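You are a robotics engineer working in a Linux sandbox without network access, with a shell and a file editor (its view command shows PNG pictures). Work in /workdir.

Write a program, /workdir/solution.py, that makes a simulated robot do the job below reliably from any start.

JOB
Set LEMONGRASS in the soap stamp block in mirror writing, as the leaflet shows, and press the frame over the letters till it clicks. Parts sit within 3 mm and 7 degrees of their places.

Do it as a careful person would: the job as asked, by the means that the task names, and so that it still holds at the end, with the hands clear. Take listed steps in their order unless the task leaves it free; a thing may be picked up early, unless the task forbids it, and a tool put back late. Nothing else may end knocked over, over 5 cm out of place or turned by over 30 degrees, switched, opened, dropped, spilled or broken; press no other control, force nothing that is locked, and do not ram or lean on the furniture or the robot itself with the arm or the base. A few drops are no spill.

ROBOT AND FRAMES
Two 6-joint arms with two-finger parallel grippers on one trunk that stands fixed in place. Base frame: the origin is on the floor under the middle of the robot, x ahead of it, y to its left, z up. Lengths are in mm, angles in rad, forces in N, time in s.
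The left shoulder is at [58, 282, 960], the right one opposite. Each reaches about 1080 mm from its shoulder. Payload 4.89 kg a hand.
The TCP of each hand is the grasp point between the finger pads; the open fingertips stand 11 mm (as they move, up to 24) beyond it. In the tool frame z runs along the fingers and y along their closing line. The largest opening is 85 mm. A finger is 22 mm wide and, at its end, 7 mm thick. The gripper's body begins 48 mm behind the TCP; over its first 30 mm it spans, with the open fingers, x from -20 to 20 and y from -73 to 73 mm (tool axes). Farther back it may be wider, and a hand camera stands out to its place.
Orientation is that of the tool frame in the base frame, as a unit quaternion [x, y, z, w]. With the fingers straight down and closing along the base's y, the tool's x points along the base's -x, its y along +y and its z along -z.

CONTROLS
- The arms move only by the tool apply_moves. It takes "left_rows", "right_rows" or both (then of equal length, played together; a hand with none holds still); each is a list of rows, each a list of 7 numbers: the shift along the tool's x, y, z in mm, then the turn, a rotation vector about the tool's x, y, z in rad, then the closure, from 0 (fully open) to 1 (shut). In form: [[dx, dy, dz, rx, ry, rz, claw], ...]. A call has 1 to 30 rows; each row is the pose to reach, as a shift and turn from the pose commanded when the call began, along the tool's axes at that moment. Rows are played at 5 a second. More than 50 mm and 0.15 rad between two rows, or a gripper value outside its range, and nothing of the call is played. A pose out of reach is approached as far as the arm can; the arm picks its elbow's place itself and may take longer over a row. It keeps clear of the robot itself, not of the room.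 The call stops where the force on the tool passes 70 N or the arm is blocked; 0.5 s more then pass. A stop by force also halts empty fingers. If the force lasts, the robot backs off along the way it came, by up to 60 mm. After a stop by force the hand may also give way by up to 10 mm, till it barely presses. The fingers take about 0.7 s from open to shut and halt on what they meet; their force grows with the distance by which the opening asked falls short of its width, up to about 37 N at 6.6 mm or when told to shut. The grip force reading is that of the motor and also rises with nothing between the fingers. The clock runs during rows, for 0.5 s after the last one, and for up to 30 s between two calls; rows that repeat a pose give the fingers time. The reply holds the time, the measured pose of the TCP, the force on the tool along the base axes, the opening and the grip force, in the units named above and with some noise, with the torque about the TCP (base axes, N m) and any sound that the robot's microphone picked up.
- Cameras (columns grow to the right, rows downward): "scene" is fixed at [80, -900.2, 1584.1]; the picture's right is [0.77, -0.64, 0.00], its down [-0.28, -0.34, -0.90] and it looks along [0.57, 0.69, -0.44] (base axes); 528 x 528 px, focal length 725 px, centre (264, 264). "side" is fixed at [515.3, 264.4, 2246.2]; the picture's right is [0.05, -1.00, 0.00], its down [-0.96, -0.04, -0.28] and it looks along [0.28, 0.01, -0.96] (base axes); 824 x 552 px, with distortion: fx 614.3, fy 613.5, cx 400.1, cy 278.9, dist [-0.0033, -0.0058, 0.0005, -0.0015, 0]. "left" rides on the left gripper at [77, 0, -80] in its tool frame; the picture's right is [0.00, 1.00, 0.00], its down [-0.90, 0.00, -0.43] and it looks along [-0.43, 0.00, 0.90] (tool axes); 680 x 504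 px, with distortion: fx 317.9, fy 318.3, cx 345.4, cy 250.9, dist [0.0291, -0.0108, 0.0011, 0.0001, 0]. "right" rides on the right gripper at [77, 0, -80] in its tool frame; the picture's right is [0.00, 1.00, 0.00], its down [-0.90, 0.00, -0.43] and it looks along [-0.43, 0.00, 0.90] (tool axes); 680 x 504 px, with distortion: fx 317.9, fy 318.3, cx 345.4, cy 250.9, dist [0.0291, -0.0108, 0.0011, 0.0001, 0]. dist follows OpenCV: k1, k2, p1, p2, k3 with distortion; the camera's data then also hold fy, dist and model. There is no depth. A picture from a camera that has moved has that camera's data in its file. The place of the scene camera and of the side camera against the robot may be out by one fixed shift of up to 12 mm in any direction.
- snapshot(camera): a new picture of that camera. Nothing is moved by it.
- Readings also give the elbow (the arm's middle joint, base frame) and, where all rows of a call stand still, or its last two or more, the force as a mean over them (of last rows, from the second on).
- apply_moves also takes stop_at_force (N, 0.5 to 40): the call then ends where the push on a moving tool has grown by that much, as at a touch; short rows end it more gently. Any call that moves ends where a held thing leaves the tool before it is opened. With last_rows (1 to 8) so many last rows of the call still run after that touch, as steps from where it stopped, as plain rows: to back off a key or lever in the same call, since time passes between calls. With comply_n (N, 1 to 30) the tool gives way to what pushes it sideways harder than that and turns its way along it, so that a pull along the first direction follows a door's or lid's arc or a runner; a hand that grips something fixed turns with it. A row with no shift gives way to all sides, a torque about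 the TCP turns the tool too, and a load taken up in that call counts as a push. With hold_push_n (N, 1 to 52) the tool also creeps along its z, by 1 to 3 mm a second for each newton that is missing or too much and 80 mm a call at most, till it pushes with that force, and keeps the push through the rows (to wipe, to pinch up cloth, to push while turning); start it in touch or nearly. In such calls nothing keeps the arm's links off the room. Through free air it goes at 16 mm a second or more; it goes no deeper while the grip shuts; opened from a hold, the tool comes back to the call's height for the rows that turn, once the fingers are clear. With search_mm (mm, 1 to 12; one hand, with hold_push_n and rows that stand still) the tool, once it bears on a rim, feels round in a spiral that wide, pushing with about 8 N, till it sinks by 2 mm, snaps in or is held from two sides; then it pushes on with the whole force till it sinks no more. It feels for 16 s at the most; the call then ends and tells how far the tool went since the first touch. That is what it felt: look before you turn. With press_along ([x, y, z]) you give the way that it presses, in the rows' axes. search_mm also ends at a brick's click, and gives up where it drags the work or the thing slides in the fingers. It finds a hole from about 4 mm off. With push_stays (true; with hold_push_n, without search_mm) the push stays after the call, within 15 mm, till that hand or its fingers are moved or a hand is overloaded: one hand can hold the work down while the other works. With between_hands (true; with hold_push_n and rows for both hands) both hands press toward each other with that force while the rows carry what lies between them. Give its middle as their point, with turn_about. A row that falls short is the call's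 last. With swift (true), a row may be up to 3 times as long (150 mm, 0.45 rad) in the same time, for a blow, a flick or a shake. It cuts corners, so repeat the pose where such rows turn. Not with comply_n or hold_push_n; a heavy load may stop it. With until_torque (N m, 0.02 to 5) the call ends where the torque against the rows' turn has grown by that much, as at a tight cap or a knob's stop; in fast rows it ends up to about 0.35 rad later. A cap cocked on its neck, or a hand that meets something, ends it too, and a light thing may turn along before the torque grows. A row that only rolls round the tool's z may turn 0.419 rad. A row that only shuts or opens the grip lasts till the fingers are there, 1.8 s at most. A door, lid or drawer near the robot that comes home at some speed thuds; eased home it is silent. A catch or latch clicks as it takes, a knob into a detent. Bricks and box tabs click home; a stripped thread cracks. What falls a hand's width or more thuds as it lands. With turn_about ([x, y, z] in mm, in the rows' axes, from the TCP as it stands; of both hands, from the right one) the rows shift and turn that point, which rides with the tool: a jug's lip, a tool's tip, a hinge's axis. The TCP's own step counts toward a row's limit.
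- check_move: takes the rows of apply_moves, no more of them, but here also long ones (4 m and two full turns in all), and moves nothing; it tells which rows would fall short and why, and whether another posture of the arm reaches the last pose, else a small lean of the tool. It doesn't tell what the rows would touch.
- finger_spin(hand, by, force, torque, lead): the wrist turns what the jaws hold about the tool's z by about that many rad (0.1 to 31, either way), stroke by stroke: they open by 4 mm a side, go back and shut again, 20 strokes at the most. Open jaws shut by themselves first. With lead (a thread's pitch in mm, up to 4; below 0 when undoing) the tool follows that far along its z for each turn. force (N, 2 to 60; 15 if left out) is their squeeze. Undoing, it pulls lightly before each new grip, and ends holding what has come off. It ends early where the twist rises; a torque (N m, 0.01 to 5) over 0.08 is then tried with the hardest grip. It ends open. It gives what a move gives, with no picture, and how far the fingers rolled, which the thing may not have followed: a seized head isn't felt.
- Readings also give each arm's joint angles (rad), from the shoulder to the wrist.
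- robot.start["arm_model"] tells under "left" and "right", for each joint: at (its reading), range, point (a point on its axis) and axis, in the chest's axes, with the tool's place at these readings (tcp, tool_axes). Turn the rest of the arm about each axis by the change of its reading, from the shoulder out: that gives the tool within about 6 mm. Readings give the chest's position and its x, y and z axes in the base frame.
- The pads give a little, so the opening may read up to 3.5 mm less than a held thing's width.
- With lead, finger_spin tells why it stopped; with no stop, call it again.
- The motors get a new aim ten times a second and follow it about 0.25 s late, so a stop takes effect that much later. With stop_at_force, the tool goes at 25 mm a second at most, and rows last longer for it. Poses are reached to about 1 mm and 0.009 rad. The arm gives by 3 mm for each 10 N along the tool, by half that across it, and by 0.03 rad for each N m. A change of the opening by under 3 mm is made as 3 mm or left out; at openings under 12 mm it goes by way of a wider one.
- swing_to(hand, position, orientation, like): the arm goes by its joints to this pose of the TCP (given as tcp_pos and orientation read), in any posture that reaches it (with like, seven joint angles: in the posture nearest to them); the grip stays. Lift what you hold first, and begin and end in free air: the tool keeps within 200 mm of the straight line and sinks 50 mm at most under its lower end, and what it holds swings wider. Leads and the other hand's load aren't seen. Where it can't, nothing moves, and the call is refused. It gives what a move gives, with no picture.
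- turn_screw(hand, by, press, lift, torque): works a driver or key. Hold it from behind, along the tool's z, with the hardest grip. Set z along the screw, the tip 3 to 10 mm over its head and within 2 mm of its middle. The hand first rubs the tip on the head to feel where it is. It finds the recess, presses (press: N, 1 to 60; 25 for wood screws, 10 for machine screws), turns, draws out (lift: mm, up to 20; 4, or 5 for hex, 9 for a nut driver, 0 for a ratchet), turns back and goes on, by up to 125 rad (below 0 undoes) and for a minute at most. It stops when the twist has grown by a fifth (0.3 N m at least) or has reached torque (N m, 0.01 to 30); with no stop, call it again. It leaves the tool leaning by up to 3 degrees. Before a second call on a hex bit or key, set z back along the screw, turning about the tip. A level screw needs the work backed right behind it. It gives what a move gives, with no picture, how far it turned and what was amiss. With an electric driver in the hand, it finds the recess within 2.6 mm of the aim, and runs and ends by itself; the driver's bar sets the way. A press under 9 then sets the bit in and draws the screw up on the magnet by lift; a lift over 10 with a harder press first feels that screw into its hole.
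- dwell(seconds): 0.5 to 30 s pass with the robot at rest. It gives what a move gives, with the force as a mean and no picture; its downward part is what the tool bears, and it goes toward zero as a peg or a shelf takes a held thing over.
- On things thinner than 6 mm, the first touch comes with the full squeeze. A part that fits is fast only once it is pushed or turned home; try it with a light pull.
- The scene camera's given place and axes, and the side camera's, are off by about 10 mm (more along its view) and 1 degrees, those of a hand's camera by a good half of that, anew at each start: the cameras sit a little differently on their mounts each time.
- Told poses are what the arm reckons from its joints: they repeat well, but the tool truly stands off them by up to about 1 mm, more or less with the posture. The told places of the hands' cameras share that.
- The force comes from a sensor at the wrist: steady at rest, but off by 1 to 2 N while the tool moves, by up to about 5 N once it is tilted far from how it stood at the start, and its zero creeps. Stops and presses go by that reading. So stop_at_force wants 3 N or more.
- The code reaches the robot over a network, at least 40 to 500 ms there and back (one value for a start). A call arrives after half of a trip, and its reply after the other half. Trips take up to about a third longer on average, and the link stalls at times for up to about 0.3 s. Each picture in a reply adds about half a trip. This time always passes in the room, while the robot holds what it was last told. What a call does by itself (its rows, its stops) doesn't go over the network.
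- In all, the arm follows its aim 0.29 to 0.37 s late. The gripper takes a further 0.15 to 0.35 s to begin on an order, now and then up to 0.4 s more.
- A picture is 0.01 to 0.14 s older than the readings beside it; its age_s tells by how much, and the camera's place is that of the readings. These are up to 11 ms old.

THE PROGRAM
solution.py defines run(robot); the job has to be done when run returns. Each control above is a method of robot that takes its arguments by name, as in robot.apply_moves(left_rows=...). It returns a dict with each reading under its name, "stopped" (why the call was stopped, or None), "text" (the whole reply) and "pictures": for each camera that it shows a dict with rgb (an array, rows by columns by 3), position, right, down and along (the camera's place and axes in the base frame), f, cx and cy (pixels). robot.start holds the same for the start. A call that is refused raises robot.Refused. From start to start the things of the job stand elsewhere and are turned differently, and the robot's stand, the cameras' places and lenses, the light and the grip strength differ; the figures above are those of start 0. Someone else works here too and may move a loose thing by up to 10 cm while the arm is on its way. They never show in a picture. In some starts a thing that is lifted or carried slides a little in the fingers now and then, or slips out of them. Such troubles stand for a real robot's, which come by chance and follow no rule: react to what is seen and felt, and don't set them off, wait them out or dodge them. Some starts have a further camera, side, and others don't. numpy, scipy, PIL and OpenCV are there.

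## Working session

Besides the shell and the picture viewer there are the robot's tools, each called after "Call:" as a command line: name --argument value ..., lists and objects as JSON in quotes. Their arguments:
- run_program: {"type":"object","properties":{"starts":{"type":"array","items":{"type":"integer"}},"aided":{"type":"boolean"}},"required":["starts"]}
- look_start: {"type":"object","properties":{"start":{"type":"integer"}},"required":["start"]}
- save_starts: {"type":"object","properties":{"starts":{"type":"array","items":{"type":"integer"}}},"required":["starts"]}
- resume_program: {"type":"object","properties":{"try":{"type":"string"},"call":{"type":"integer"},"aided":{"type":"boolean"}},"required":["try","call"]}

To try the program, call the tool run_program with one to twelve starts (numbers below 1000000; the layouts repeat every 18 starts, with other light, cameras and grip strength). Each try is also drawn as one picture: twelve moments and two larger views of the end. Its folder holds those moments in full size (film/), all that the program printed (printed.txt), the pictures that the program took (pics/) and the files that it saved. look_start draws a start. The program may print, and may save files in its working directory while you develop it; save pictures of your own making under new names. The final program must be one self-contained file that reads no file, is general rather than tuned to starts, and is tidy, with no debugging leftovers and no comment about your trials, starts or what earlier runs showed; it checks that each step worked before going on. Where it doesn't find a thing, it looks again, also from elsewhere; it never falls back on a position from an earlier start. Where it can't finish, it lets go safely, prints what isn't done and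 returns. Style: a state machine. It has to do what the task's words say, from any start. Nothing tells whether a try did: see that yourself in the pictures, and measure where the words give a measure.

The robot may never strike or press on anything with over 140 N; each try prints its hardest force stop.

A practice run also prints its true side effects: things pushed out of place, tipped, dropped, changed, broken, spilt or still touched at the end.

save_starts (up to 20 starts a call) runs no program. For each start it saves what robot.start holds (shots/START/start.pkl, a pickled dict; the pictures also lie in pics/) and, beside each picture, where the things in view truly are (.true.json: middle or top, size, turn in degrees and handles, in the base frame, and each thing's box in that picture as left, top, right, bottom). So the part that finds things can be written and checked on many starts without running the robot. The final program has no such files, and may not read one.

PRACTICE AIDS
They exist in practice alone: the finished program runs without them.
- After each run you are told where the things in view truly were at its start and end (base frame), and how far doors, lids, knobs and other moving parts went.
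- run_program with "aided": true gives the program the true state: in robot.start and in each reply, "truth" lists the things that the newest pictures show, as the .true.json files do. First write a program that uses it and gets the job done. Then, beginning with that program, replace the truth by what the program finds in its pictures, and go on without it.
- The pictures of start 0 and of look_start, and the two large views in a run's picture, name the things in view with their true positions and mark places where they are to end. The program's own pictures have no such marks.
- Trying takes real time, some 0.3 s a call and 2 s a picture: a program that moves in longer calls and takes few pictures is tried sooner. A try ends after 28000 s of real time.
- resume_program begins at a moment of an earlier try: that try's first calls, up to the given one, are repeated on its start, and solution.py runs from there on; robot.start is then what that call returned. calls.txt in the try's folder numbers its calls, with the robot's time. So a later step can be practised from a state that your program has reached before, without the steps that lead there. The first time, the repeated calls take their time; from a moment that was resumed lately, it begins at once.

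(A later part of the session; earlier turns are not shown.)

```bash
cd /workdir && cat src/a_head.py src/b_parts.py src/c_arm.py src/d_vision.py
```

```text
"""Set LEMONGRASS in the soap stamp block, in mirror writing, and click the frame over it.

All things are found with the hand cameras by fitting box models to the edges in the pictures.
Lengths are in mm, and a pose is a 4 x 4 matrix in the base frame unless its name says otherwise.
"""
from copy import copy
from dataclasses import dataclass, field
from enum import Enum, auto
from functools import cached_property, lru_cache
from itertools import islice, product

import cv2
import numpy as np
from scipy.spatial.transform import Rotation

WORD = "LEMONGRASS"
X, Y, Z = np.eye(3)


class Trouble(Exception):
    """A step did not work; the things have to be looked at anew."""


# ---------------------------------------------------------------- poses


def shift(x=0.0, y=0.0, z=0.0):
    pose = np.eye(4)
    pose[:3, 3] = x, y, z
    return pose


def turn(axis, degrees):
    return twist(np.r_[0, 0, 0, np.radians(degrees) * np.asarray(axis)])


def twist(six):
    """The pose made of a shift and a rotation vector."""
    pose = shift(*six[:3])
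    pose[:3, :3] = cv2.Rodrigues(np.asarray(six[3:], float))[0]
    return pose


def untwist(pose):
    return np.r_[pose[:3, 3], Rotation.from_matrix(pose[:3, :3]).as_rotvec()]


def inverse(pose):
    back = np.eye(4)
    back[:3, :3] = pose[:3, :3].T
    back[:3, 3] = -pose[:3, :3].T @ pose[:3, 3]
    return back


def carry(pose, points):
    return np.asarray(points, float) @ pose[:3, :3].T + pose[:3, 3]


def raised(pose, height):
    return shift(z=height) @ pose


def heading(vector):
    return np.degrees(np.arctan2(vector[1], vector[0]))


def angle(a, b):
    return np.degrees(np.arccos(np.clip(np.dot(a, b), -1, 1)))


def unit(vectors):
    return vectors / np.maximum(np.linalg.norm(vectors, axis=-1, keepdims=True), 1e-9)


def apart(a, b):
    """How far two poses lie from each other, in mm and in degrees."""
    six = untwist(inverse(a) @ b)
    return np.linalg.norm(six[:3]), np.degrees(np.linalg.norm(six[3:]))


def box(x, y, z):
    """Lower and upper corner of a box; a single number is a size that is centred on 0."""
    return np.array([(-s / 2, s / 2) if np.isscalar(s) else s for s in (x, y, z)], float).T


def corners(a_box):
    return np.array(list(product(*a_box.T)))


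def cuboids(boxes):
    """Boxes as matrices that map the cube from -1 to 1 onto them, so that poses can carry them."""
    return np.array([shift(*(low + high) / 2) @ np.diag([*(high - low) / 2, 1]) for low, high in boxes])


def grown(boxes, margin):
    return np.asarray(boxes) + np.array([[-margin], [margin]])


DOWN = turn(Y, 180)

# ---------------------------------------------------------------- the hand

OPEN_WIDTH = 85.0
PAD_HALF = 11.0
PLAY = 4.5


def tip_length(width):
    """How far the fingertips stand beyond the TCP at this opening."""
    return -33.0 + np.sqrt(57.0 ** 2 - (width / 2 - 6.0) ** 2)


def finger_boxes(width):
    """Pad, back and knuckle of both fingers, in the tool frame."""
    tip, half = tip_length(width), width / 2
    boxes = []
    for side in (-1, 1):
        boxes += [box(2 * PAD_HALF, sorted((side * half, side * (half + 7))), (tip - 38, tip)),
                  box(18, sorted((side * (half + 6), side * (half + 14))), (tip - 42, tip - 6)),
                  box(29, sorted((side * (half + 1), side * (half + 34))), (tip - 62, tip - 38))]
    return boxes


@lru_cache(maxsize=None)
def hand_solids(width):
    """The hand with its camera, in the tool frame; the parts far from the tips have wider margins."""
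    fingers = [grown(a_box, margin) for a_box, margin in zip(finger_boxes(width), (0, 0.5, 2) * 2)]
    body = grown([box(40, 146, (-90, -40)), box(76, 76, (-200, -88)), box((-55, -30), 38, (-126, -86)),
                  box((30, 85), 38, (-125, -95))], 3)
    camera = shift(77, 0, -80) @ turn(Y, -25.5) @ cuboids([box(28, 44, (-36, 0))])
    return np.vstack([cuboids([*fingers, *body]), camera])


def pad_solids(width):
    """The pads as they bite on a part of this width."""
    return hand_solids(width - 3)[[0, 3]]


def gripping_solids(width):
    """The room that the hand needs to shut on a part of this width and to let go of it."""
    return np.vstack([pad_solids(width), hand_solids(width + PLAY)])


# ---------------------------------------------------------------- the parts


class Model:
    """A part made of boxes of one material, with points along their edges; covers hide edges."""

    def __init__(self, material, step, boxes, covers=()):
        self.material, self.boxes = material, np.array(boxes)
        self.solid = np.array([*boxes, *covers])
        points, ways = [], []
        for (low, high), axis in product(self.boxes, range(3)):
            count = int((high[axis] - low[axis]) / step + 0.5)
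            others = [(axis + 1) % 3, (axis + 2) % 3]
            for first, second in product((low, high), repeat=2):
                edge = np.zeros((count, 3))
                edge[:, axis] = low[axis] + (high[axis] - low[axis]) * (np.arange(count) + 0.5) / max(count, 1)
                edge[:, others] = first[others[0]], second[others[1]]
                points.append(edge)
                ways.append(np.tile(np.eye(3)[axis], (count, 1)))
        self.points, self.ways = np.vstack(points), np.vstack(ways)
        self.cuboids = cuboids(self.solid)


TABLE_GUESS = 900.0

# A letter's origin is under its peg; x runs along the row and y to the top of the glyph.
PEG_TOP, FLANGE_TOP, BODY_TOP, GLYPH_TOP = 7.5, 10.5, 25.3, 27.6
LETTER_MIDDLE = shift(z=14)
LETTER = Model("black", 1.5,
               [box(9.4, 13.7, (0, PEG_TOP)), box(14.6, 23.7, (PEG_TOP, FLANGE_TOP)),
                box(14.6, 17.7, (FLANGE_TOP, BODY_TOP))],
               [box(11.5, 15.5, (BODY_TOP, GLYPH_TOP))])

# The ways in which a letter rests on a level top, with its middle over the origin.
UPRIGHT = np.eye(4)
FLAT = shift(z=7.3) @ turn(Y, 90) @ inverse(LETTER_MIDDLE)
ON_EDGE = shift(z=10.9) @ turn(X, 101.5) @ inverse(LETTER_MIDDLE)


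def arc(x, y, wide, high, first, last):
    angles = np.radians(np.linspace(first, last, 16))
    return list(zip(x + wide * np.cos(angles), y + high * np.sin(angles)))


# The strokes of the glyphs as they print; on a letter they are mirrored.
STROKE_WIDTH = 2.9
STROKES = {
    "A": [[(-5, -6.5), (0, 6.5), (5, -6.5)], [(-3.3, -2.5), (3.3, -2.5)]],
    "E": [[(4.3, 6.5), (-4, 6.5), (-4, -6.5), (4.3, -6.5)], [(-4, 0), (2.5, 0)]],
    "G": [arc(0, 0, 4.8, 6.5, 46, 350) + [(0.7, -1.2)]],
    "L": [[(-4, 6.5), (-4, -6.5), (4.3, -6.5)]],
    "M": [[(-4.9, -6.5), (-4.9, 6.5), (0, -1.8), (4.9, 6.5), (4.9, -6.5)]],
    "N": [[(-4.4, -6.5), (-4.4, 6.5), (4.4, -6.5), (4.4, 6.5)]],
    "O": [arc(0, 0, 4.8, 6.5, 0, 360)],
    "P": [[(-4, -6.5), (-4, 6.5), *arc(0.6, 2.75, 3.7, 3.75, 90, -90), (-4, -1)]],
    "R": [[(-4, -6.5), (-4, 6.5), *arc(0.8, 3, 3.6, 3.5, 90, -90), (-4, -0.5)], [(0, -0.5), (4.5, -6.5)]],
    "S": [arc(0, 3.25, 4.1, 3.25, 10, 270) + arc(0, -3.25, 4.1, 3.25, 90, -170)],
    "T": [[(-4.7, 6.5), (4.7, 6.5)], [(0, 6.5), (0, -6.5)]],
}

# The block's origin is the middle of its top, with the red stripe toward -y and the first socket toward +x.
PITCH, BLOCK_HEIGHT = 16.0, 20.0
BLOCK_BOX = box(200, 56, (-BLOCK_HEIGHT, 0))
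STRIPE = Model("red", 1.7, [box(199.8, (-27, -22), (-0.1, 0))])

# The frame's origin is the middle of its underside; it lies on the floor of its tray.
FRAME_HEIGHT, FRAME_WIDTH, TRAY_FLOOR = 12.3, 38.0, 4.0
FRAME = Model("shaded teal", 3.0,
              [box(185.7, y, (5, FRAME_HEIGHT)) for y in ((-18.9, -9.9), (9.9, 18.9))]
              + [box(x, 37.8, (1, FRAME_HEIGHT)) for x in ((-92.85, -80.45), (80.45, 92.85))])
TRAY_BOX = box(214, 74, (-TRAY_FLOOR, 3.5))

# A holder's origin is the middle of its top.
HOLDER_HEIGHT = 18.0
HOLDER = Model("wood", 4.0, [box(140, 110, (-HOLDER_HEIGHT, 0))])
HOLDER_SLOTS = list(product((-45, 0, 45), (-28, 28)))

# The leaflet's origin is the middle of its foot; it leans back toward +y and has three teal prints in a row.
LEAFLET = turn(X, 61) @ cuboids([box(436, (-10, 312), (-150, 4))])
PRINT_HEIGHT, PRINT_SETBACK, PRINT_SPAN = 66.0, 30.0, 264.0
BEHIND_LEAFLET = cuboids([box(1600, (55, 500), (0, 70)), box(1600, (170, 500), (0, 260))])


def socket(index):
    """Pose of a seated letter in the block's frame."""
    return shift(PITCH * ((len(WORD) - 1) / 2 - index), 0, -PEG_TOP)


@lru_cache(maxsize=None)
def row_model(count):
    """The first letters of the word as one bar, in the block's frame."""
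    boxes = LETTER.solid[1:] + socket(0)[:3, 3]
    boxes[:, 0, 0] -= PITCH * (count - 1)
    return Model("black", 2.0, boxes[:2], boxes[2:])


class Faces:
    """Two opposite faces by which a part can be held; the wider boxes have to stay clear of the pads."""

    def __init__(self, axis, a_box, wider=(), merit=0.0):
        self.closing, self.merit = np.eye(3)[axis], merit
        self.middle, self.width = a_box.mean(0), np.ptp(a_box[:, axis])
        self.wider = cuboids(wider) if len(wider) else np.zeros((0, 4, 4))
        steps = [[self.middle[axis]] if index == axis else np.arange(low + 0.5, high, 1.0)
                 for index, (low, high) in enumerate(a_box.T)]
        self.points = np.array(list(product(*steps)))


PEG, FLANGE, BODY = LETTER.boxes
HEAD_AND_FOOT = Faces(1, BODY, [FLANGE])
LETTER_FACES = [HEAD_AND_FOOT, Faces(0, box(14.6, 17.7, (PEG_TOP, BODY_TOP))),
                Faces(2, box(9.4, 13.7, (0, GLYPH_TOP)), merit=-0.7),
                Faces(1, FLANGE, merit=-0.4), Faces(1, PEG, [FLANGE], merit=-0.4)]
FRAME_SIDES = Faces(1, box(60, FRAME_WIDTH, (4.5, FRAME_HEIGHT)))
# ---------------------------------------------------------------- arms


class Arm:
    """One arm: where it can reach, and how it is moved."""

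    def __init__(self, link, name):
        self.link, self.name = link, name
        self.side = 1 if name == "left" else -1
        self.closure = 0.0
        self.camera_error = np.eye(4)
        self.calibrated = False
        model = link.start["arm_model"][name]
        point, axis = np.array(model["point"]), np.array(model["axis"])
        self.base = point[0] + link.start["chest position"]
        self.upper = np.linalg.norm(np.cross(point[3] - point[1], axis[1]))
        self.fore = np.linalg.norm(np.cross(point[4] - point[3], axis[1]))
        self.offset = abs((point[6] - point[0]) @ axis[1])
        self.wrist = abs((point[6] - point[5]) @ axis[5])
        self.hand = abs((model["tcp"] - point[5]) @ axis[6])
        self.limits = np.delete(model["range"], 2, axis=0) + (0.08, -0.08)
        self.limits[4] = 0.35, np.pi - 0.35
        self.rest = shift(400, 480 * self.side, 1190) @ DOWN

    @property
    def pose(self):
        pose = shift(*self.link.reading[self.name + "_tcp_pos"])
        pose[:3, :3] = Rotation.from_quat(self.link.reading[self.name + "_orientation"]).as_matrix()
        return pose

    @property
    def width(self):
        return self.link.reading[self.name + "_width"]

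    @property
    def force(self):
        return np.array(self.link.reading[self.name + "_ft_force"])

    def posture(self, pose, spare=0.0):
        """Joint angles for a tool pose and points on the wrist and forearm; None if a joint has less to spare."""
        flip = np.array([1, -self.side, 1])
        tool_x, tool_z = pose[:3, 0] * flip, pose[:3, 2] * flip
        third = (pose[:3, 3] - self.base) * flip - self.hand * tool_z
        radius = np.hypot(third[0], third[1])
        if radius < 2 * self.offset:
            return None
        pan = np.arctan2(third[1], third[0]) - np.arcsin(self.offset / radius)
        out, across = np.array([np.cos(pan), np.sin(pan), 0]), np.array([-np.sin(pan), np.cos(pan), 0])
        pitch = np.arctan2(-tool_z @ out, -tool_z[2])
        stub = np.cos(pitch) * out - np.sin(pitch) * Z
        second = third - self.wrist * stub
        ahead, up = second @ out, second[2]
        cosine = (ahead ** 2 + up ** 2 - self.upper ** 2 - self.fore ** 2) / (2 * self.upper * self.fore)
        if abs(cosine) >= 0.99 - spare / 3:
            return None
        elbow = np.arccos(cosine)
        lift = np.arctan2(ahead, up) - np.arctan2(self.fore * np.sin(elbow), self.upper + self.fore * cosine)
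        bend = np.arccos(tool_z @ across)
        rolled = np.sin(bend) * across + np.cos(bend) * (np.sin(pitch) * out + np.cos(pitch) * Z)
        roll = np.arctan2(tool_x @ rolled, -tool_x @ stub)
        joints = np.array([pan, lift, elbow, lift + elbow - pitch, bend, roll])
        if (joints < self.limits[:, 0] + spare).any() or (joints > self.limits[:, 1] - spare).any():
            return None
        first = second - self.offset * across
        knee = self.upper * (np.sin(lift) * out + np.cos(lift) * Z)
        points = np.array([third, second, first, 0.7 * first + 0.3 * knee]) * flip + self.base
        return joints, points

    def attitude(self, joints):
        """The tool's orientation at these joint angles."""
        pan, lift, elbow, nod, bend, roll = joints
        pose = (turn(Z, np.degrees(pan)) @ turn(Y, np.degrees(lift + elbow - nod))
                @ turn(X, 90 - np.degrees(bend)) @ DOWN @ turn(Z, np.degrees(roll)))
        flip = np.diag([1, -self.side, 1, 1])
        return flip @ pose @ flip

    def line(self, start, goal):
        """Poses along a straight line, turning the way that the joints allow; None if there is none."""
        ends = [self.posture(start), self.posture(goal)]
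        if ends[0] is None or ends[1] is None:
            return None
        first, last = ends[0][0], ends[1][0]
        distance, degrees = apart(start, goal)
        if degrees < 20 and abs(last[5] - first[5]) < 2:
            return straight(start, goal, 30)
        count = int(max(distance / 30, np.linalg.norm(self.turns(last - first)) / 0.12)) + 1
        shares = np.arange(1, count + 1) / count
        return [shift(*start[:3, 3] + share * (goal[:3, 3] - start[:3, 3]))
                @ self.attitude(first + share * (last - first)) for share in shares]

    @staticmethod
    def turns(change):
        return abs(change[0]) + abs(change[5]), change[1] + change[2] - change[3], change[4]

    def play(self, poses, settle=1, **options):
        """Move through the poses; tells whether the call was stopped."""
        origin = inverse(self.pose)
        rows = [[*map(float, untwist(origin @ pose)), self.closure] for pose in poses]
        rows += rows[-1:] * settle
        return bool(self.link.act({self.name + "_rows": rows, **options})["stopped"])

    def follow(self, poses):
        """Move through free air."""
        while poses:
            part, poses = poses[:20], poses[20:]
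            stopped = self.play(part)
            distance, degrees = apart(self.pose, part[-1])
            if stopped or distance > 6 or degrees > 3:
                raise Trouble(f"the {self.name} arm did not get where it was sent: {self.link.reading['stopped']}")

    def glide(self, goal):
        self.follow(straight(self.pose, goal, 20))

    def feel(self, goal, force):
        """Move toward the goal, slowly at the end; tells whether something was touched on the way."""
        poses = straight(self.pose, goal, 1.0)
        slow = max(len(poses) - 13, 0)
        poses = poses[:slow][::-1][::max(5, slow // 14 + 1)][::-1] + poses[slow:][::-2][::-1]
        return self.play(poses, settle=2, stop_at_force=force)

    def press(self, force):
        """Push straight down with this force for a moment."""
        self.play([self.pose] * 8, hold_push_n=force, press_along=[*map(float, -self.pose[2, :3])])

    def rise(self, height):
        """Go straight up; after a push, a part of the way only takes the strain off the arm."""
        self.play(straight(self.pose, raised(self.pose, height), 6))

    def set_width(self, width):
        """Open or shut the fingers, with the arm at rest."""
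        self.closure = float(np.clip(1 - width / OPEN_WIDTH, 0, 1))
        self.play([self.pose], settle=3)

    def look(self):
        picture = self.link.robot.snapshot(camera=self.name)["pictures"][self.name]
        return View(self, picture)


def straight(start, goal, step):
    """Poses from start to goal, evenly spaced."""
    six = untwist(inverse(start) @ goal)
    count = int(max(np.linalg.norm(six[:3]) / step, np.linalg.norm(six[3:]) / 0.1)) + 1
    return [start @ twist(six * (index + 1) / count) for index in range(count)]


class Link:
    """The robot with its newest readings, and whether a click has been heard."""

    def __init__(self, robot):
        self.robot = robot
        self.start = self.reading = robot.start
        self.clicked = False

    def act(self, arguments):
        try:
            self.reading = self.robot.apply_moves(**arguments)
        except self.robot.Refused as refusal:
            raise Trouble(f"a move was refused: {refusal}") from refusal
        sounds = self.reading["text"].partition("heard")[2]
        self.clicked = self.clicked or "snap" in sounds or "click" in sounds
        return self.reading


# ---------------------------------------------------------------- pictures


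def teal(red, green, blue):
    return 2.5 * (np.minimum(green, 2 * blue - green) - red)


# For each material, a measure that is high on it and low around it; the table top has the colour 1, 1, 1.
TONES = {
    "red": lambda red, green, blue: 1.5 * (red - 2 * green + blue),
    "teal": teal,
    "shaded teal": lambda red, green, blue: 0.7 * teal(red, green, blue) / (green + 0.08),
    "wood": lambda red, green, blue: 1.5 * (red - blue) / (red + blue + 0.2),
    "black": lambda red, green, blue: 1 - 1.5 * np.maximum(red, green) + 0.5 * np.minimum(red, blue),
    "gold": lambda red, green, blue: red + green - 1.3 * blue,
}


class View:
    """A hand camera's picture with the camera's geometry."""

    def __init__(self, arm, picture):
        self.arm, self.tool, self.width, self.rgb = arm, arm.pose, arm.width, np.ascontiguousarray(picture["rgb"])
        left, _, right = np.linalg.svd(np.array([picture["right"], picture["down"], picture["along"]]).T)
        self.told = shift(*picture["position"])
        self.told[:3, :3] = left @ right
        self.focal = np.array([picture["f"], picture.get("fy", picture["f"])])
        self.centre = np.array([picture["cx"], picture["cy"]])
        self.distortion = np.array(picture.get("dist", np.zeros(5)), float)
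        coarse = self.rgb[::4, ::4].reshape(-1, 3).astype(np.float32)
        grey = coarse[coarse.min(1) > 0.7 * coarse.max(1)]
        bright = grey[grey[:, 1] >= np.percentile(grey[:, 1], 55)] if len(grey) > 50 else coarse
        self.white = np.maximum(np.median(bright, axis=0), 1)
        self.open_areas = {}

    @property
    def camera(self):
        return self.told @ self.arm.camera_error

    @cached_property
    def ink(self):
        """Where the picture is as dark as a letter, with the glyphs filled in."""
        darkness = cv2.morphologyEx(cv2.blur(self.tone("black"), (2, 2)), cv2.MORPH_CLOSE, np.ones((11, 11)))
        return (darkness > 0.62).astype(np.uint8)

    def tone(self, material, pixels=None):
        """How much these pixels, or else all of them, look like a material."""
        if material == "ink":
            return sample(self.ink, pixels)
        colours = self.rgb if pixels is None else sample(self.rgb, pixels)
        return TONES[material](*np.moveaxis(colours / self.white, -1, 0))

    def project(self, points):
        local = carry(inverse(self.camera), points)
        depth = np.maximum(local[..., 2], 1.0)
        x, y = np.clip(local[..., 0] / depth, -1.6, 1.6), np.clip(local[..., 1] / depth, -1.6, 1.6)
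        k1, k2, p1, p2, k3 = self.distortion
        square = x * x + y * y
        gain = 1 + square * (k1 + square * (k2 + square * k3))
        bent = np.stack([x * gain + 2 * p1 * x * y + p2 * (square + 2 * x * x),
                         y * gain + 2 * p2 * x * y + p1 * (square + 2 * y * y)], -1)
        return bent * self.focal + self.centre

    def ground(self, pixels, height):
        """Where the rays through these pixels meet a level plane."""
        plain = (np.reshape(pixels, (-1, 1, 2)) - self.centre) / self.focal
        plain = cv2.undistortPoints(plain, np.eye(3), self.distortion)[:, 0]
        camera = self.camera
        rays = np.c_[plain, np.ones(len(plain))] @ camera[:3, :3].T
        return camera[:3, 3] + rays * ((height - camera[2, 3]) / np.minimum(rays[:, 2], -0.05))[:, None]

    def open_area(self):
        """For each pixel, how far it lies from the fingers and from the picture's border."""
        area = np.ones(self.rgb.shape[:2], np.uint8)
        half, tip = self.width / 2, tip_length(self.width)
        pieces = [corners(a_box) for a_box in finger_boxes(self.width)] + [corners(box(60, 72, (-70, -53)))]
        for side in (-1, 1):
            knuckle = box(39, sorted((side * (half + 1), side * (half + 30))), (tip - 58, tip - 44))
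            root = box(39, sorted((side * 8, side * 62)), (-70, -66))
            pieces.append(np.vstack([corners(knuckle), corners(root)]))
        for piece in pieces:
            pixels = self.project(carry(self.tool, piece))
            cv2.fillConvexPoly(area, cv2.convexHull(np.round(pixels).astype(np.int32)), 0)
        area[[0, -1]] = area[:, [0, -1]] = 0
        return cv2.distanceTransform(area, cv2.DIST_L2, 3).clip(0, 255).round().astype(np.uint8)

    def margin(self, pixels):
        """How safely these pixels show the scene; the fingers' place is less sure before the calibration."""
        calibrated = self.arm.calibrated
        if calibrated not in self.open_areas:
            self.open_areas = {calibrated: self.open_area()}
        return sample(self.open_areas[calibrated], pixels) - (1.0 if calibrated else 20.0)

    def sees(self, points, margin=3):
        return self.margin(self.project(points)) > margin


def sample(image, pixels):
    """Values of a picture at places between the pixels."""
    pixels = np.asarray(pixels, np.float32)
    grid = pixels.reshape(len(pixels), -1, 2)
    if not grid.size:
        return np.zeros(pixels.shape[:-1] + image.shape[2:], np.float32)
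    values = cv2.remap(image, grid, None, cv2.INTER_LINEAR, borderMode=cv2.BORDER_REPLICATE)
    return values.reshape(pixels.shape[:-1] + image.shape[2:])


def first_hit(origin, rays, boxes):
    """For each ray, the multiple of it at which it first meets one of the boxes."""
    slopes = 1 / np.where(abs(rays) < 1e-9, 1e-9, rays)[:, None]
    lows, highs = (boxes[:, 0] - origin) * slopes, (boxes[:, 1] - origin) * slopes
    near, far = np.minimum(lows, highs).max(-1), np.maximum(lows, highs).min(-1)
    return np.where((near < far) & (near > 0), near, np.inf).min(1)


def outline(model, pose, view, others=()):
    """Visible points of a part's outline: in space, in the picture, and the outward direction there."""
    camera = view.camera[:3, 3]
    eye = carry(inverse(pose), camera)
    rays = model.points - eye
    sideways = 0.25 * unit(np.cross(rays, model.ways))
    one, other = (np.isfinite(first_hit(eye, rays + way * sideways, model.solid)) for way in (1, -1))
    keep = one != other
    keep[keep] = first_hit(eye, rays[keep], model.solid) > 0.99
    outward = np.where(one[:, None], -sideways, sideways)[keep] @ pose[:3, :3].T
    points, ways = carry(pose, model.points[keep]), model.ways[keep] @ pose[:3, :3].T
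    pixels = view.project(points)
    normals = unit((view.project(points + 0.1 * ways) - pixels)[:, ::-1] * (1, -1))
    normals *= np.sign(((view.project(points + outward) - pixels) * normals).sum(1))[:, None]
    keep = view.margin(pixels) > 1.5
    for boxes, place in others:
        back = inverse(place)
        eye = carry(back, camera)
        keep &= first_hit(eye, carry(back, points + 2 * outward) - eye, boxes) > 0.99
    return points[keep], pixels[keep], normals[keep]


def edge_offsets(view, material, pixels, normals, reach):
    """How far along each normal the material's tone falls most steeply, and how steeply."""
    steps = np.arange(-reach - 1, reach + 1.1, 0.5)
    line = pixels[:, None] + normals[:, None] * steps[:, None]
    along = (normals[:, ::-1] * (1, -1))[:, None]
    profile = sum(view.tone(material, line + way * along) for way in (-1, 0, 1)) / 3
    fall, steps = profile[:, :-4] - profile[:, 4:], steps[2:-2]
    best = (fall * np.exp(-0.3 * (steps / reach) ** 2)).argmax(1).clip(1, len(steps) - 2)
    rows = np.arange(len(best))
    before, peak, after = fall[rows, best - 1], fall[rows, best], fall[rows, best + 1]
    fine = (0.5 * (before - after) / np.minimum(before - 2 * peak + after, -1e-6)).clip(-1, 1)
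    return steps[best] + 0.5 * fine, np.where(peak >= np.maximum(before, after) - 0.01, peak, 0)


class Fit:
    """A part's pose as it is fitted, held by a spread (mm and degrees) along the axes of a frame."""

    def __init__(self, models, pose, spread, axes=None, others=()):
        self.models = models if isinstance(models, list) else [models]
        self.first, self.others = pose, others
        self.axes = shift(*pose[:3, 3]) if axes is None else axes
        self.stiffness = 1 / np.maximum(np.r_[spread[:3], np.radians(spread[3:])], 1e-6) ** 2
        self.change = np.zeros(6)
        self.score, self.count = 0.0, 0

    @property
    def pose(self):
        return self.axes @ twist(self.change) @ inverse(self.axes) @ self.first


CAMERA_STIFFNESS = 1 / np.r_[5, 5, 5, 0.015, 0.015, 0.015] ** 2
EDGE_CONTRAST = 0.06


def adjust(fits, views, reaches, camera_of=None):
    """Move the parts, and one arm's camera if given, till their outlines lie on the pictures' edges."""
    size = 6 * len(fits)
    for reach in reaches:
        matrix, vector = np.zeros((size + 6, size + 6)), np.zeros(size + 6)
        for index, fit in enumerate(fits):
            columns = np.r_[6 * index:6 * index + 6, size:size + 6]
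            pose, good, fit.count = fit.pose, 0, 0
            for view, model in product(views, fit.models):
                points, pixels, normals = outline(model, pose, view, fit.others)
                if len(points) < 3:
                    continue
                offsets, falls = edge_offsets(view, model.material, pixels, normals, reach)
                slopes = np.stack([((view.project(points + 0.1 * way) - pixels) * normals).sum(1) * 10
                                   for way in (X, Y, Z)], 1)
                rows = np.hstack([leverage(fit.axes @ shift(*fit.change[:3]), points, slopes),
                                  -leverage(view.camera, points, slopes)])
                weights = (falls > EDGE_CONTRAST) / (1 + (offsets / (0.3 * reach)) ** 2) / (0.35 * reach) ** 2
                matrix[np.ix_(columns, columns)] += rows.T @ (rows * weights[:, None])
                vector[columns] += rows.T @ (weights * offsets)
                good += ((falls > EDGE_CONTRAST) * np.exp(-0.5 * (offsets / 0.9) ** 2)).sum()
                fit.count += len(points)
            fit.score = good / max(fit.count, 1)
            matrix[columns[:6], columns[:6]] += fit.stiffness
            vector[columns[:6]] -= fit.stiffness * fit.change
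        if camera_of:
            matrix[size:, size:] += np.diag(CAMERA_STIFFNESS)
            vector[size:] -= CAMERA_STIFFNESS * untwist(camera_of.camera_error)
            step = np.linalg.solve(matrix, vector)
            camera_of.camera_error = camera_of.camera_error @ twist(step[size:])
        else:
            step = np.linalg.solve(matrix[:size, :size], vector[:size])
        for index, fit in enumerate(fits):
            fit.change = fit.change + step[6 * index:6 * index + 6]
    return fits


def leverage(axes, points, slopes):
    """How a small shift and turn along these axes moves the points across their edges."""
    return np.hstack([slopes @ axes[:3, :3], np.cross(points - axes[:3, 3], slopes) @ axes[:3, :3]])


def refit(models, pose, views, spread, reaches=(4, 3, 2, 2), **options):
    return adjust([Fit(models, pose, spread, **options)], views, reaches)[0]
```

```bash
cd /workdir && cat src/e_find.py src/f_letters.py
```

```text
# ---------------------------------------------------------------- finding the parts


def sightings(views, material, level, height, lengths, widths):
    """Poses of the patches of a material that have this size at this height; the most often seen first."""
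    poses = []
    for view in views:
        mask = cv2.GaussianBlur(view.tone(material), (0, 0), 0.8) > level
        for contour in cv2.findContours(mask.astype(np.uint8), cv2.RETR_EXTERNAL, cv2.CHAIN_APPROX_NONE)[0]:
            if len(contour) < 60 or view.margin(contour[:, 0]).min() < -8:
                continue
            rim = view.ground(contour[:, 0].astype(float), height)
            centre, (length, width), degrees = cv2.minAreaRect(rim[:, :2].astype(np.float32))
            if length < width:
                length, width, degrees = width, length, degrees + 90
            if lengths[0] < length < lengths[1] and widths[0] < width < widths[1]:
                poses.append(shift(*centre, height) @ turn(Z, degrees % 180 - 180))
    found = []
    while poses:
        places, ways = np.array(poses)[:, :3, 3], np.array(poses)[:, :3, 0]
        near = (np.linalg.norm(places[:, None] - places, axis=2) < 30) & (abs(ways @ ways.T) > 0.97)
        best = np.argmax(near.sum(1) - places[:, 0] / 1000)
        found.append(shift(*np.median(places[near[best]], axis=0) - places[best]) @ poses[best])
        poses = [pose for pose, taken in zip(poses, near[best]) if not taken]
    return found


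def gather(views, material, points):
    """For each view, a material's tone at these points; NaN where it does not see them."""
    pixels = (view.project(points) for view in views)
    return np.array([np.where(view.margin(there) > 3, view.tone(material, there), np.nan)
                     for view, there in zip(views, pixels)], np.float32)


def mean_seen(values, axis=None):
    """Mean of the values that were seen; 0 where there are none."""
    return np.nansum(values, axis) / np.maximum(np.isfinite(values).sum(axis), 1)


def grid(xs, ys, z=0.0):
    return np.stack(np.broadcast_arrays(np.asarray(xs)[None], np.asarray(ys)[:, None], z), -1)


def sight_block(views, table, before):
    """The block's rough pose from its stripe; the sockets tell on which side of the stripe it lies."""
    stripes = sightings(views, "red", 0.22, table + BLOCK_HEIGHT, (175, 225), (0, 14))
    if not stripes:
        return None
    ways = [stripes[0] @ turn(Z, degrees) @ shift(y=-STRIPE.boxes[0, :, 1].mean()) for degrees in (0, 180)]
    if before is not None:
        return max(ways, key=lambda pose: pose[:3, 0] @ before[:3, 0])

    def ripple(pose):
        xs = np.arange(-80, 80, 2.0)
        darkness = gather(views, "black", carry(pose, grid(xs, np.arange(-8, 9, 2.0))))
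        return abs(np.nan_to_num(darkness - mean_seen(darkness, 2)[..., None]) @ np.exp(2j * np.pi * xs / PITCH)).sum()

    return max(ways, key=ripple)


def sight_frames(views, floor, block):
    """Rough poses of the frame, if it lies on something of this height."""
    frames = sightings(views, "teal", 0.2, floor + 9, (165, 215), (26, 58))
    return [raised(pose, -9) for pose in frames if pose[0, 3] < block[0, 3] + 110]


def find_frame(views, bench):
    """The best fit of the frame: in its tray, on the table, over the letters, or else leaning on something."""
    hiders = [(LETTER.solid, letter.pose) for letter in bench.row]
    guesses = [pose for height in (0, TRAY_FLOOR, BLOCK_HEIGHT, 2 * BLOCK_HEIGHT)
               for pose in sight_frames(views, bench.table + height, bench.block)[:1]] + [bench.block]
    views = best_views(views, guesses[0][:3, 3], 6)
    level, leaning = (max((refit(FRAME, pose, views, spread, reaches, others=hiders) for pose in guesses),
                          key=lambda fit: fit.score)
                      for spread, reaches in (((6, 6, 1, 0, 0, 3), (8, 6, 4, 3, 2, 2)),
                                              ((8, 8, 10, 8, 8, 4), (16, 12, 8, 6, 4, 3, 2, 2))))
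    dbg("find frame", level, leaning)
    return leaning if leaning.score > level.score + 0.2 else level


def find_holders(views, table):
    places = sightings(views, "wood", 0.3, table + HOLDER_HEIGHT - 3, (130, 170), (100, 135))
    fits = [refit(HOLDER, raised(pose, 3), views, (10, 10, 0.5, 0, 0, 6), (8, 6, 4, 3, 2)) for pose in places]
    return [fit.pose for fit in fits if fit.score > 0.35]


def find_leaflet(views, table, block):
    """The leaflet's pose from its outer two prints, set right by the dark line along its foot."""
    def line(pose):
        darkness = gather(views, "black", carry(pose, grid(range(-190, 191, 20), (-4, 0, 4))))
        return mean_seen(darkness[:, 1] - np.maximum(darkness[:, 0], darkness[:, 2]))

    prints = sightings(views, "teal", 0.08, table + PRINT_HEIGHT, (92, 128), (15, 48))
    places = [pose[:3, 3] for pose in prints if 40 < pose[0, 3] - block[0, 3] < 300]
    for left, right in product(places, repeat=2):
        if abs(left[1] - right[1] - PRINT_SPAN) < 30 and abs(left[0] - right[0]) < 60:
            rough = shift(*(left + right) / 2 - PRINT_HEIGHT * Z) @ turn(Z, heading(right - left))
            return max((rough @ shift(y=back - PRINT_SETBACK) @ turn(Z, degrees)
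                        for back, degrees in product(range(-10, 11, 2), range(-4, 5))), key=line)
    return None


def find_edge(views, table, front):
    """How far the table top is seen to reach toward the robot: to the first step in brightness."""
    xs = np.arange(front, front - 200, -2.0)
    darkness = gather(views, "black", grid(xs, np.arange(-350, 351, 10.0), table))
    steps = abs(darkness[..., 3:] - darkness[..., :-3])
    smooth = np.isfinite(steps).any(0) & (mean_seen(steps, 0) < 0.035)
    return xs[np.argmax(np.r_[smooth.mean(0) < 0.4, True])]


@dataclass(eq=False)
class Letter:
    """A letter piece; its name is None until it has been read."""

    pose: np.ndarray
    name: str = None
    in_holder: bool = False
    seated: bool = False
    views: list = field(default_factory=list)

    @property
    def middle(self):
        return (self.pose @ LETTER_MIDDLE)[:3, 3]


class Bench:
    """What is known of the things on the table."""

    def __init__(self):
        self.table = TABLE_GUESS
        self.edge = self.block = self.frame = self.tray = self.leaflet = None
        self.holders, self.letters = [], []

    @property
    def row(self):
        """The letters that are seated in the block, in the order of the word."""
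        return [letter for letter in self.letters if letter.seated]

    @property
    def frame_is_on(self):
        """Whether the frame lies down around the row of letters, either way round."""
        points = corners(box(186, FRAME_WIDTH, (0, FRAME_HEIGHT)))
        return any(np.linalg.norm(carry(self.block @ turn(Z, degrees), points) - carry(self.frame, points), axis=1).max() < 5
                   for degrees in (0, 180))

    def fixtures(self):
        """Boxes and pose of each thing on which a letter may lie."""
        things = [(np.array([BLOCK_BOX]), self.block), (FRAME.boxes, self.frame), (np.array([TRAY_BOX]), self.tray)]
        things += [(HOLDER.boxes, pose) for pose in self.holders]
        return [(boxes, pose) for boxes, pose in things if pose is not None]

    def without(self, part):
        """The same bench without one letter or without the frame."""
        bench = copy(self)
        bench.letters = [letter for letter in self.letters if letter is not part]
        bench.frame = None if part is self.frame else self.frame
        return bench

    def place_block(self, pose):
        self.block = pose
        for index, letter in enumerate(self.row):
            letter.pose = pose @ socket(index)

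    def hiders(self, near):
        """Boxes and pose of the things that may hide a letter whose middle is near this place."""
        letters = [(LETTER.solid, letter.pose) for letter in self.letters
                   if 9 < np.linalg.norm(letter.middle - near) < 80]
        return letters + [(boxes, pose) for boxes, pose in self.fixtures()
                          if np.linalg.norm(pose[:3, 3] - near) < 160]

    def support(self, places):
        """The height of what lies under these places."""
        heights = np.full(places.shape[:-1], self.table)
        for boxes, pose in self.fixtures():
            local = carry(inverse(pose), places)[..., :2]
            for low, high in boxes:
                over = ((local > low[:2]) & (local < high[:2])).all(-1)
                heights[over] = np.maximum(heights[over], pose[2, 3] + high[2])
        return heights

    def solids(self):
        """All that the hand has to keep clear of, the table first."""
        solids = [cuboids([box((0, 2000), 3000, (self.table - 100, self.table))])]
        solids += [pose @ cuboids(boxes) for boxes, pose in self.fixtures()]
        solids += [letter.pose @ LETTER.cuboids for letter in self.letters]
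        if self.leaflet is not None:
            solids += [self.leaflet @ LEAFLET, self.leaflet @ BEHIND_LEAFLET]
        return np.vstack(solids)

# ---------------------------------------------------------------- finding and reading the letters

GOOD_FIT, GOOD_READING = 0.45, 0.7


def best_views(views, place, count, steepest=65):
    """The nearest views of a place that look at it from different sides."""
    def way(view):
        return view.camera[:3, 3] - place

    chosen = []
    for view in sorted(views, key=lambda view: np.linalg.norm(way(view))):
        if (len(chosen) < count and angle(unit(way(view)), Z) < steepest and view.sees(place[None], 25)[0]
                and all(angle(unit(way(view)), unit(way(other))) > 14 for other in chosen)):
            chosen.append(view)
    return chosen


@lru_cache(maxsize=None)
def glyph(name):
    """A glyph over the letter's own x and y, at 2 pixels a millimetre."""
    image = np.zeros((170, 140), np.uint8)
    strokes = [np.round(np.array(stroke) * (-10, 10) + (70, 85)).astype(np.int32) for stroke in STROKES[name]]
    cv2.polylines(image, strokes, False, 255, round(10 * STROKE_WIDTH))
    return cv2.GaussianBlur(cv2.resize(image, (28, 34), interpolation=cv2.INTER_AREA).astype(np.float32), (0, 0), 0.8)


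def is_upright(pose):
    return angle(pose[:3, 2], Z) < 8


def read(pose, views):
    """The glyph's name, or None if it is unclear, and the letter's pose with y toward the glyph's top."""
    face = pose @ shift(z=GLYPH_TOP - 0.4)
    points = carry(face, grid(np.arange(-7.75, 8, 0.5), np.arange(-9.25, 9.5, 0.5)))
    views = [view for view in views if angle(unit(view.camera[:3, 3] - face[:3, 3]), face[:3, 2]) < 52]
    if not views or not is_upright(pose):
        return None, pose
    image = mean_seen(gather(views, "gold", points), 0).astype(np.float32)
    ways = [(pose, image), (pose @ turn(Z, 180), image[::-1, ::-1].copy())]
    # A glyph that looks alike both ways round is taken to stand with its top away from the robot.
    readings = sorted(((cv2.matchTemplate(turned, glyph(name), cv2.TM_CCOEFF_NORMED).max() + 0.005 * way[0, 1],
                        name, way) for name in STROKES for way, turned in ways), key=lambda reading: -reading[0])
    score, name, way = readings[0]
    rival = next(reading[0] for reading in readings if reading[1] != name)
    return (name, way) if score > GOOD_READING and score > rival + 0.04 else (None, pose)


def refit_letter(pose, views, hiders, spread, reaches=(4, 3, 2, 2)):
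    return refit(LETTER, pose, views, spread, reaches, axes=shift(*(pose @ LETTER_MIDDLE)[:3, 3]), others=hiders)


def contrast(pose, views, hiders):
    """The best place near this pose for a letter's outline, and how well it parts dark from light there."""
    shifts = grid(np.arange(-8, 8.1, 1.6), np.arange(-8, 8.1, 1.6)).reshape(-1, 3)
    middle, falls = (pose @ LETTER_MIDDLE)[:3, 3], [np.zeros((len(shifts), 20))]
    for view in views:
        _, pixels, normals = outline(LETTER, pose, view, hiders)
        moved = (view.project(middle + shifts) - view.project(middle))[:, None] + pixels
        inside, outside = (view.tone("black", moved + way * normals) for way in (-2, 2))
        falls.append((inside - outside).clip(-0.3, 0.3) * (inside > 0.5))
    scores = np.hstack(falls).mean(1)
    return scores.max(), shift(*shifts[scores.argmax()]) @ pose


def seek_letter(place, views, hiders):
    """The best fit of a letter that rests in any way near this place, without lying in another thing."""
    solids = np.vstack([np.zeros((0, 4, 4))] + [pose @ cuboids(boxes) for boxes, pose in hiders])

    def merit(fit):
        return fit.score if gaps(fit.pose @ LETTER.cuboids, solids) > -3 else 0.0

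    guesses = [contrast(shift(*place) @ turn(Z, yaw) @ stance, views, hiders)
               for stance, turns in ((UPRIGHT, 180), (FLAT, 360), (ON_EDGE, 360)) for yaw in range(0, turns, 15)]
    guesses = [pose for _, pose in sorted(guesses, key=lambda guess: -guess[0])[:8]]
    best = max((refit_letter(pose, views, hiders, (3, 3, 0.3, 0, 0, 10), (5, 4, 3, 2, 2)) for pose in guesses), key=merit)
    if merit(best) < 0.6:
        leaning = max((refit_letter(pose, views, hiders, (5, 5, 5, 25, 25, 15), (10, 8, 6, 5, 4, 3, 2, 2))
                       for pose in guesses), key=merit)
        best = leaning if merit(leaning) > merit(best) + 0.1 else best
    return best.pose if merit(best) > GOOD_FIT else None


def dark_places(views, bench):
    """Places where all pictures show something of a letter's size that is not yet known."""
    xs, ys = np.arange(bench.edge, bench.leaflet[0, 3] + 70, 2.5), np.arange(-520, 520, 2.5)
    places = grid(xs, ys)
    places[..., 2] = bench.support(places)
    votes = cv2.GaussianBlur(mean_seen(gather(views, "ink", places + 10 * Z), 0), (0, 0), 1.6)
    behind = carry(inverse(bench.leaflet), places)
    votes[(abs(behind[..., 0]) < 205) & (behind[..., 1] > 10)] = 0
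    for letter in bench.letters:
        votes[np.linalg.norm(places - letter.middle, axis=2) < 21] = 0
    found = []
    while votes.max() > 0.6 and len(found) < 16:
        distances = np.linalg.norm(places[..., :2] - places.reshape(-1, 3)[votes.argmax(), :2], axis=2)
        weights = (distances < 13) * (votes - 0.45).clip(0)
        found.append(np.r_[np.tensordot(weights, places[..., :2]) / weights.sum(), places[distances == 0][0, 2]])
        votes[np.linalg.norm(places[..., :2] - found[-1][:2], axis=2) < 19] = 0
        votes[distances < 13] = 0
    return found


def is_set_right(name, pose, block, index):
    """Whether a letter that was read in a socket is the right one, with its foot toward the stripe."""
    return name == WORD[index] and (name in "NOS" or pose[:3, 1] @ block[:3, 1] > 0)


def block_letters(views, block, known):
    """The letters in the sockets. Those that are right from the first one on count as seated,
    and so many as are known to be seated may be hidden."""
    letters, in_order = [], True
    for index, wanted in enumerate(WORD):
        seat = block @ socket(index)
        near = best_views(views, seat[:3, 3] + GLYPH_TOP * Z, 3)
        name, pose = read(seat, near)
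        in_order = in_order and (is_set_right(name, pose, block, index) or (index < known and name is None))
        if in_order:
            letters.append(Letter(seat, wanted, seated=True))
        elif name:
            letters.append(Letter(pose, name, views=near))
    return letters


def slotted_letters(views, holder):
    letters = []
    for x, y in HOLDER_SLOTS:
        pose = holder @ shift(x, y, -PEG_TOP)
        near = best_views(views, pose[:3, 3] + BODY_TOP * Z, 4)
        fit = refit_letter(pose, near, [(HOLDER.boxes, holder)], (1, 1, 0.3, 0, 0, 2), (3, 2, 2))
        if fit.score > GOOD_FIT:
            name, pose = read(fit.pose, near)
            letters.append(Letter(pose, name, in_holder=True, views=near))
    return letters
```

```bash
cd /workdir && cat src/g_plan.py
```

```text
# ---------------------------------------------------------------- keeping clear

WRIST_CUBE = np.diag([52, 52, 52, 1.0])


def gaps(moving, solids, far=15.0):
    """For each set of moving cuboids, its least distance from the solids, up to far; below 0 if they meet."""
    flat = moving.reshape(-1, 4, 4)
    spans = [abs(group[:, :3, :3]).sum(2) for group in (flat, solids)]
    ways = flat[:, None, :3, 3] - solids[:, :3, 3]
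    ours, theirs = np.nonzero((abs(ways) < spans[0][:, None] + spans[1] + far).all(2))
    one, other = flat[ours, :3, :3], solids[theirs, :3, :3]
    first, second = unit(one.swapaxes(1, 2)), unit(other.swapaxes(1, 2))
    lines = unit(np.hstack([first, second, np.cross(first[:, :, None], second[:, None]).reshape(-1, 9, 3) + 1e-6]))
    between = abs(lines @ ways[ours, theirs, :, None])[..., 0] - abs(lines @ one).sum(2) - abs(lines @ other).sum(2)
    least = np.full(len(flat), far)
    np.minimum.at(least, ours, between.max(1))
    return least.reshape(moving.shape[:-2]).min(-1)


def room(arm, poses, hand, solids, spare=0.0):
    """The least distance of hand and wrist from the solids over these tool poses; -1 if out of reach."""
    postures = [arm.posture(pose, spare) for pose in poses]
    if any(posture is None for posture in postures):
        return -1.0
    wrists = np.array([shift(*point) @ WRIST_CUBE for _, points in postures for point in points])
    return min(gaps(np.array(poses)[:, None] @ hand, solids).min(), gaps(wrists, solids))


def route(arm, start, goal, hand, solids):
    """Tool poses from start to goal that keep well clear, by way of a higher or nearer line if need be."""
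    for back, up in ((0, 0), (0, 30), (0, 70), (60, 70), (130, 110), (220, 160)):
        detour = shift(-back, 0, up)
        middle = arm.line(detour @ start, detour @ goal)
        if middle is None or room(arm, [detour @ start, *middle], hand, solids) < 8:
            continue
        if not up:
            return middle
        out, home = straight(start, detour @ start, 25), straight(detour @ goal, goal, 25)
        if room(arm, out + home, hand, solids) > 1:
            return out + middle + home
    return None


def viewpoint(arm, target, yaw, lean, distance):
    """The tool pose at which the hand camera sees the target a little above the middle of its picture."""
    pose = turn(Z, yaw) @ turn(Y, -lean) @ DOWN
    return shift(*target - carry(pose, np.array([77, 0, -80]) + distance * np.array([-0.25, 0, 0.97]))) @ pose


# ---------------------------------------------------------------- choosing grips and places

HOVER, STEEPEST, SPARE = 50.0, 57.0, 0.09
LEAST_GAP, LEAST_AREA, PRESS_WIDTH = 0.8, 28, 24.0
PAD_PLACES = np.array([(across, 0, deep) for across in np.arange(-16, 16.1, 1.0) for deep in np.arange(-8, 12.1, 1.0)])


@dataclass
class Move:
    """One arm takes a part from its pose to a goal; the grip is the tool's pose in the part's frame."""

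    arm: Arm
    grip: np.ndarray
    width: float
    pose: np.ndarray
    goal: np.ndarray


def grips(faces, pose, goal, here, there, leans):
    """Merit and grip for each way of leaning the hand that is clear of the solids here and there."""
    up = pose[2, :3]
    if abs(up @ faces.closing) > 0.6:
        return
    down = unit((up @ faces.closing) * faces.closing - up)
    for closing, lean in product((faces.closing, -faces.closing), leans):
        axes = shift(*faces.middle)
        axes[:3, :3] = np.c_[np.cross(closing, down), closing, down]
        axes = axes @ turn(Y, lean)
        tilts = np.array([angle((end @ axes)[:3, 2], -Z) for end in (pose, goal)])
        if tilts.max() > STEEPEST:
            continue
        points = carry(inverse(axes), faces.points)
        under = (abs(points[:, 0] - PAD_PLACES[:, :1]) < PAD_HALF) & (points[:, 2] < PAD_PLACES[:, 2:])
        area = under.sum(1)
        merit = np.sqrt(area.clip(0, 200) / 40) - 0.012 * abs(PAD_PLACES[:, 0]) - ((tilts / 55) ** 2 + (tilts / 55) ** 6).sum()
        tools = np.tile(axes, (len(area), 1, 1))
        tools[:, :3, 3] = carry(axes, PAD_PLACES - tip_length(faces.width) * Z)
        keep = area >= LEAST_AREA
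        whole = gripping_solids(faces.width)
        for end, hand, solids in ((np.eye(4), pad_solids(faces.width), faces.wider),
                                  (pose, whole, here), (goal, whole, there)):
            gap = gaps((end @ tools[keep])[:, None] @ hand, solids, 3.0)
            merit[keep] -= 1.2 * (1 - gap / 3) ** 2
            keep[keep] = gap > LEAST_GAP
        if keep.any():
            best = np.argmax(np.where(keep, merit, -np.inf))
            yield merit[best] + faces.merit, tools[best], faces.width


def can_work(arm, tool, width, solids, gap=LEAST_GAP):
    """Whether the arm can come down to this tool pose from above."""
    return room(arm, [tool, raised(tool, HOVER)], gripping_solids(width), solids, SPARE) > gap


def plan_fitting(arms, faces, pose, goal, solids, camera_way):
    """The best move of a part to its seat, if there is one; the camera is better on one side."""
    options = [(merit + 0.5 * (goal @ grip)[:3, 0] @ camera_way, grip, width)
               for merit, grip, width in grips(faces, pose, goal, solids, solids, range(-30, 31, 6))]
    for _, grip, width in sorted(options, key=lambda option: -option[0]):
        for arm in sorted(arms, key=lambda arm: np.linalg.norm(arm.base - (pose + goal)[:3, 3] / 2)):
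            if all(can_work(arm, end @ grip, width, solids) for end in (pose, goal)):
                return Move(arm, grip, width, pose, goal)
    return None


def free_spots(bench, solids, near, size=54):
    """Places on the table with room all round, those first that lie near and toward the middle."""
    places = grid(np.arange(bench.edge + 50, bench.block[0, 3], 18), np.arange(-432, 433, 18), bench.table).reshape(-1, 3)
    yards = np.array([shift(*place) for place in places])[:, None] @ cuboids([box(size, size, (1, 40))])
    gap = gaps(yards, solids[1:])
    cost = 0.5 * np.linalg.norm(places - near, axis=1) + abs(places[:, 1]) + places[:, 0] - 4 * gap
    return places[np.argsort(np.where(gap > 0, cost, np.inf))[:np.count_nonzero(gap > 0)]]


def resting_goals(arm, grip, width, stance, spots, solids):
    """Poses on these spots at which the arm can set down what it holds; the easiest turns first."""
    for spot in spots:
        goals = [shift(*spot) @ turn(Z, yaw) @ stance for yaw in range(0, 360, 20)]
        postures = [(arm.posture(goal @ grip, SPARE), goal) for goal in goals]
        ranked = sorted((pair for pair in postures if pair[0]), key=lambda pair: effort(pair[0][0]))
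        for _, goal in ranked:
            if can_work(arm, goal @ grip, width, solids[1:], 8) and can_work(arm, goal @ grip, width, solids):
                yield goal


def effort(joints):
    """How far these joint angles lie from an easy posture."""
    return (abs(joints[2:] - np.radians((90, 60, 90, 0))) * (1, 0.6, 0.6, 0.3)).sum()


def plan_setting_down(arms, pose, stance, bench, solids, serves=None):
    """The best move of a letter to a free spot, where it rests in this stance and serves the next step."""
    spots = free_spots(bench, solids, pose[:3, 3])
    leans = range(-56, 57, 4 if stance is UPRIGHT and not is_upright(pose) else 14)
    options = [option for faces in LETTER_FACES
               for option in grips(faces, pose, shift(1000, 0, bench.table) @ stance, solids, solids[:1], leans)]
    tries = 0
    for _, grip, width in sorted(options, key=lambda option: -option[0]):
        for arm in sorted(arms, key=lambda arm: np.linalg.norm(arm.base - pose[:3, 3])):
            if not can_work(arm, pose @ grip, width, solids):
                continue
            for goal in islice(resting_goals(arm, grip, width, stance, spots[:60], solids), 0, 24, 3):
                tries += 1
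                if serves is None or serves(goal):
                    return Move(arm, grip, width, pose, goal)
                if tries > 20:
                    return None
    return None


def stance_of(pose):
    """The letter's pose over the origin if it were set down as nearly as can be as it lies now."""
    stances = [UPRIGHT] + [stance @ turn(Z, degrees) for stance in (FLAT, ON_EDGE) for degrees in (0, 180)]
    return max(stances, key=lambda stance: stance[2, :3] @ pose[2, :3])


def plan_letter(arms, bench, letter, seat):
    """The next move that brings a letter on: into its socket, onto its peg, or out to where there is room."""
    solids = bench.without(letter).solids()

    def seating(pose):
        return plan_fitting(arms, HEAD_AND_FOOT, pose, bench.block @ socket(seat), solids, -bench.block[:3, 0])

    def standing(pose):
        return plan_setting_down(arms, pose, UPRIGHT, bench, solids, None if seat is None else seating)

    return ((seat is not None and seating(letter.pose)) or standing(letter.pose)
            or plan_setting_down(arms, letter.pose, stance_of(letter.pose), bench, solids, standing))


def push_ways(letter, bench, solids):
    """The straight ways on which a hemmed-in letter can slide to where it has more room; the best first."""
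    own, lengths, options = raised(letter.pose, 2) @ LETTER.cuboids, np.arange(0, 100, 5), []
    for degrees in range(0, 360, 10):
        ways = lengths[:, None] * turn(Z, degrees)[:3, 0]
        gap = gaps(np.array([shift(*way) for way in ways])[:, None] @ own, solids[1:], 20)
        tightest = np.minimum.accumulate(gap)
        merit = gap + tightest.clip(max=3) - 0.05 * lengths
        merit[(tightest < min(gap[0], 0) - 2) | (letter.middle[0] + ways[:, 0] < bench.edge + 35)] = -np.inf
        if gap[merit.argmax()] > gap[0] + 3:
            options.append((merit.max(), ways[merit.argmax()]))
    return [way for _, way in sorted(options, key=lambda option: -option[0])]


def plan_push(arms, bench, letter):
    """An arm, and the tool poses between which its shut fingers push a letter into the open; or None."""
    solids, hand = bench.without(letter).solids(), hand_solids(0)
    floor = min(carry(letter.pose, corners(a_box))[:, 2].min() for a_box in LETTER.solid)
    for way, lean, spin in product(push_ways(letter, bench, solids), (0, 15, 30), (90, -90, 0, 180)):
        tool = turn(Y, -lean) @ turn(Z, heading(way) + spin) @ DOWN @ shift(z=-tip_length(0))
        tool = shift(*letter.middle[:2], floor + 4 + PAD_HALF * np.sin(np.radians(lean))) @ tool
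        backs = np.array([shift(*-back * unit(way)) @ tool for back in range(14, 60, 2)])
        start = backs[np.argmax(gaps(backs[:, None] @ hand, letter.pose @ LETTER.cuboids) > 3)]
        poses = [raised(start, HOVER), start, *straight(start, shift(*way + 3 * unit(way)) @ start, 8)]
        for arm in sorted(arms, key=lambda arm: np.linalg.norm(arm.base - letter.middle)):
            if room(arm, poses, hand, solids, SPARE) > 1.5:
                return arm, start, poses[-1]
    return None


def plan_frame(arms, bench):
    """The move that brings the frame over the letters, either way round."""
    solids = bench.without(bench.frame).solids()
    goals = sorted((bench.block @ turn(Z, degrees) for degrees in (0, 180)), key=lambda goal: apart(goal, bench.frame)[1])
    moves = (plan_fitting(arms, FRAME_SIDES, bench.frame, goal, solids, np.zeros(3)) for goal in goals)
    return next(filter(None, moves), None)


def plan_press(arms, bench, along):
    """An arm, and the tool pose at which its two fingertips stand on the frame's long bars."""
    solids = bench.without(bench.frame).solids()
    for lean in range(0, 31, 6):
        height = FRAME_HEIGHT + 1.5 + PAD_HALF * np.sin(np.radians(lean))
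        tools = [bench.block @ shift(along, 0, height) @ turn(Y, way * lean) @ turn(Z, degrees) @ DOWN
                 @ shift(z=-tip_length(PRESS_WIDTH)) for way, degrees in product((1, -1), (0, 180))]
        for arm, tool in sorted(product(arms, tools), key=lambda pair: sum(apart(pair[0].pose, pair[1]))):
            if room(arm, [tool, raised(tool, HOVER)], hand_solids(PRESS_WIDTH), solids, SPARE) > LEAST_GAP:
                return arm, tool
    raise Trouble("the hands cannot press on the frame")
```

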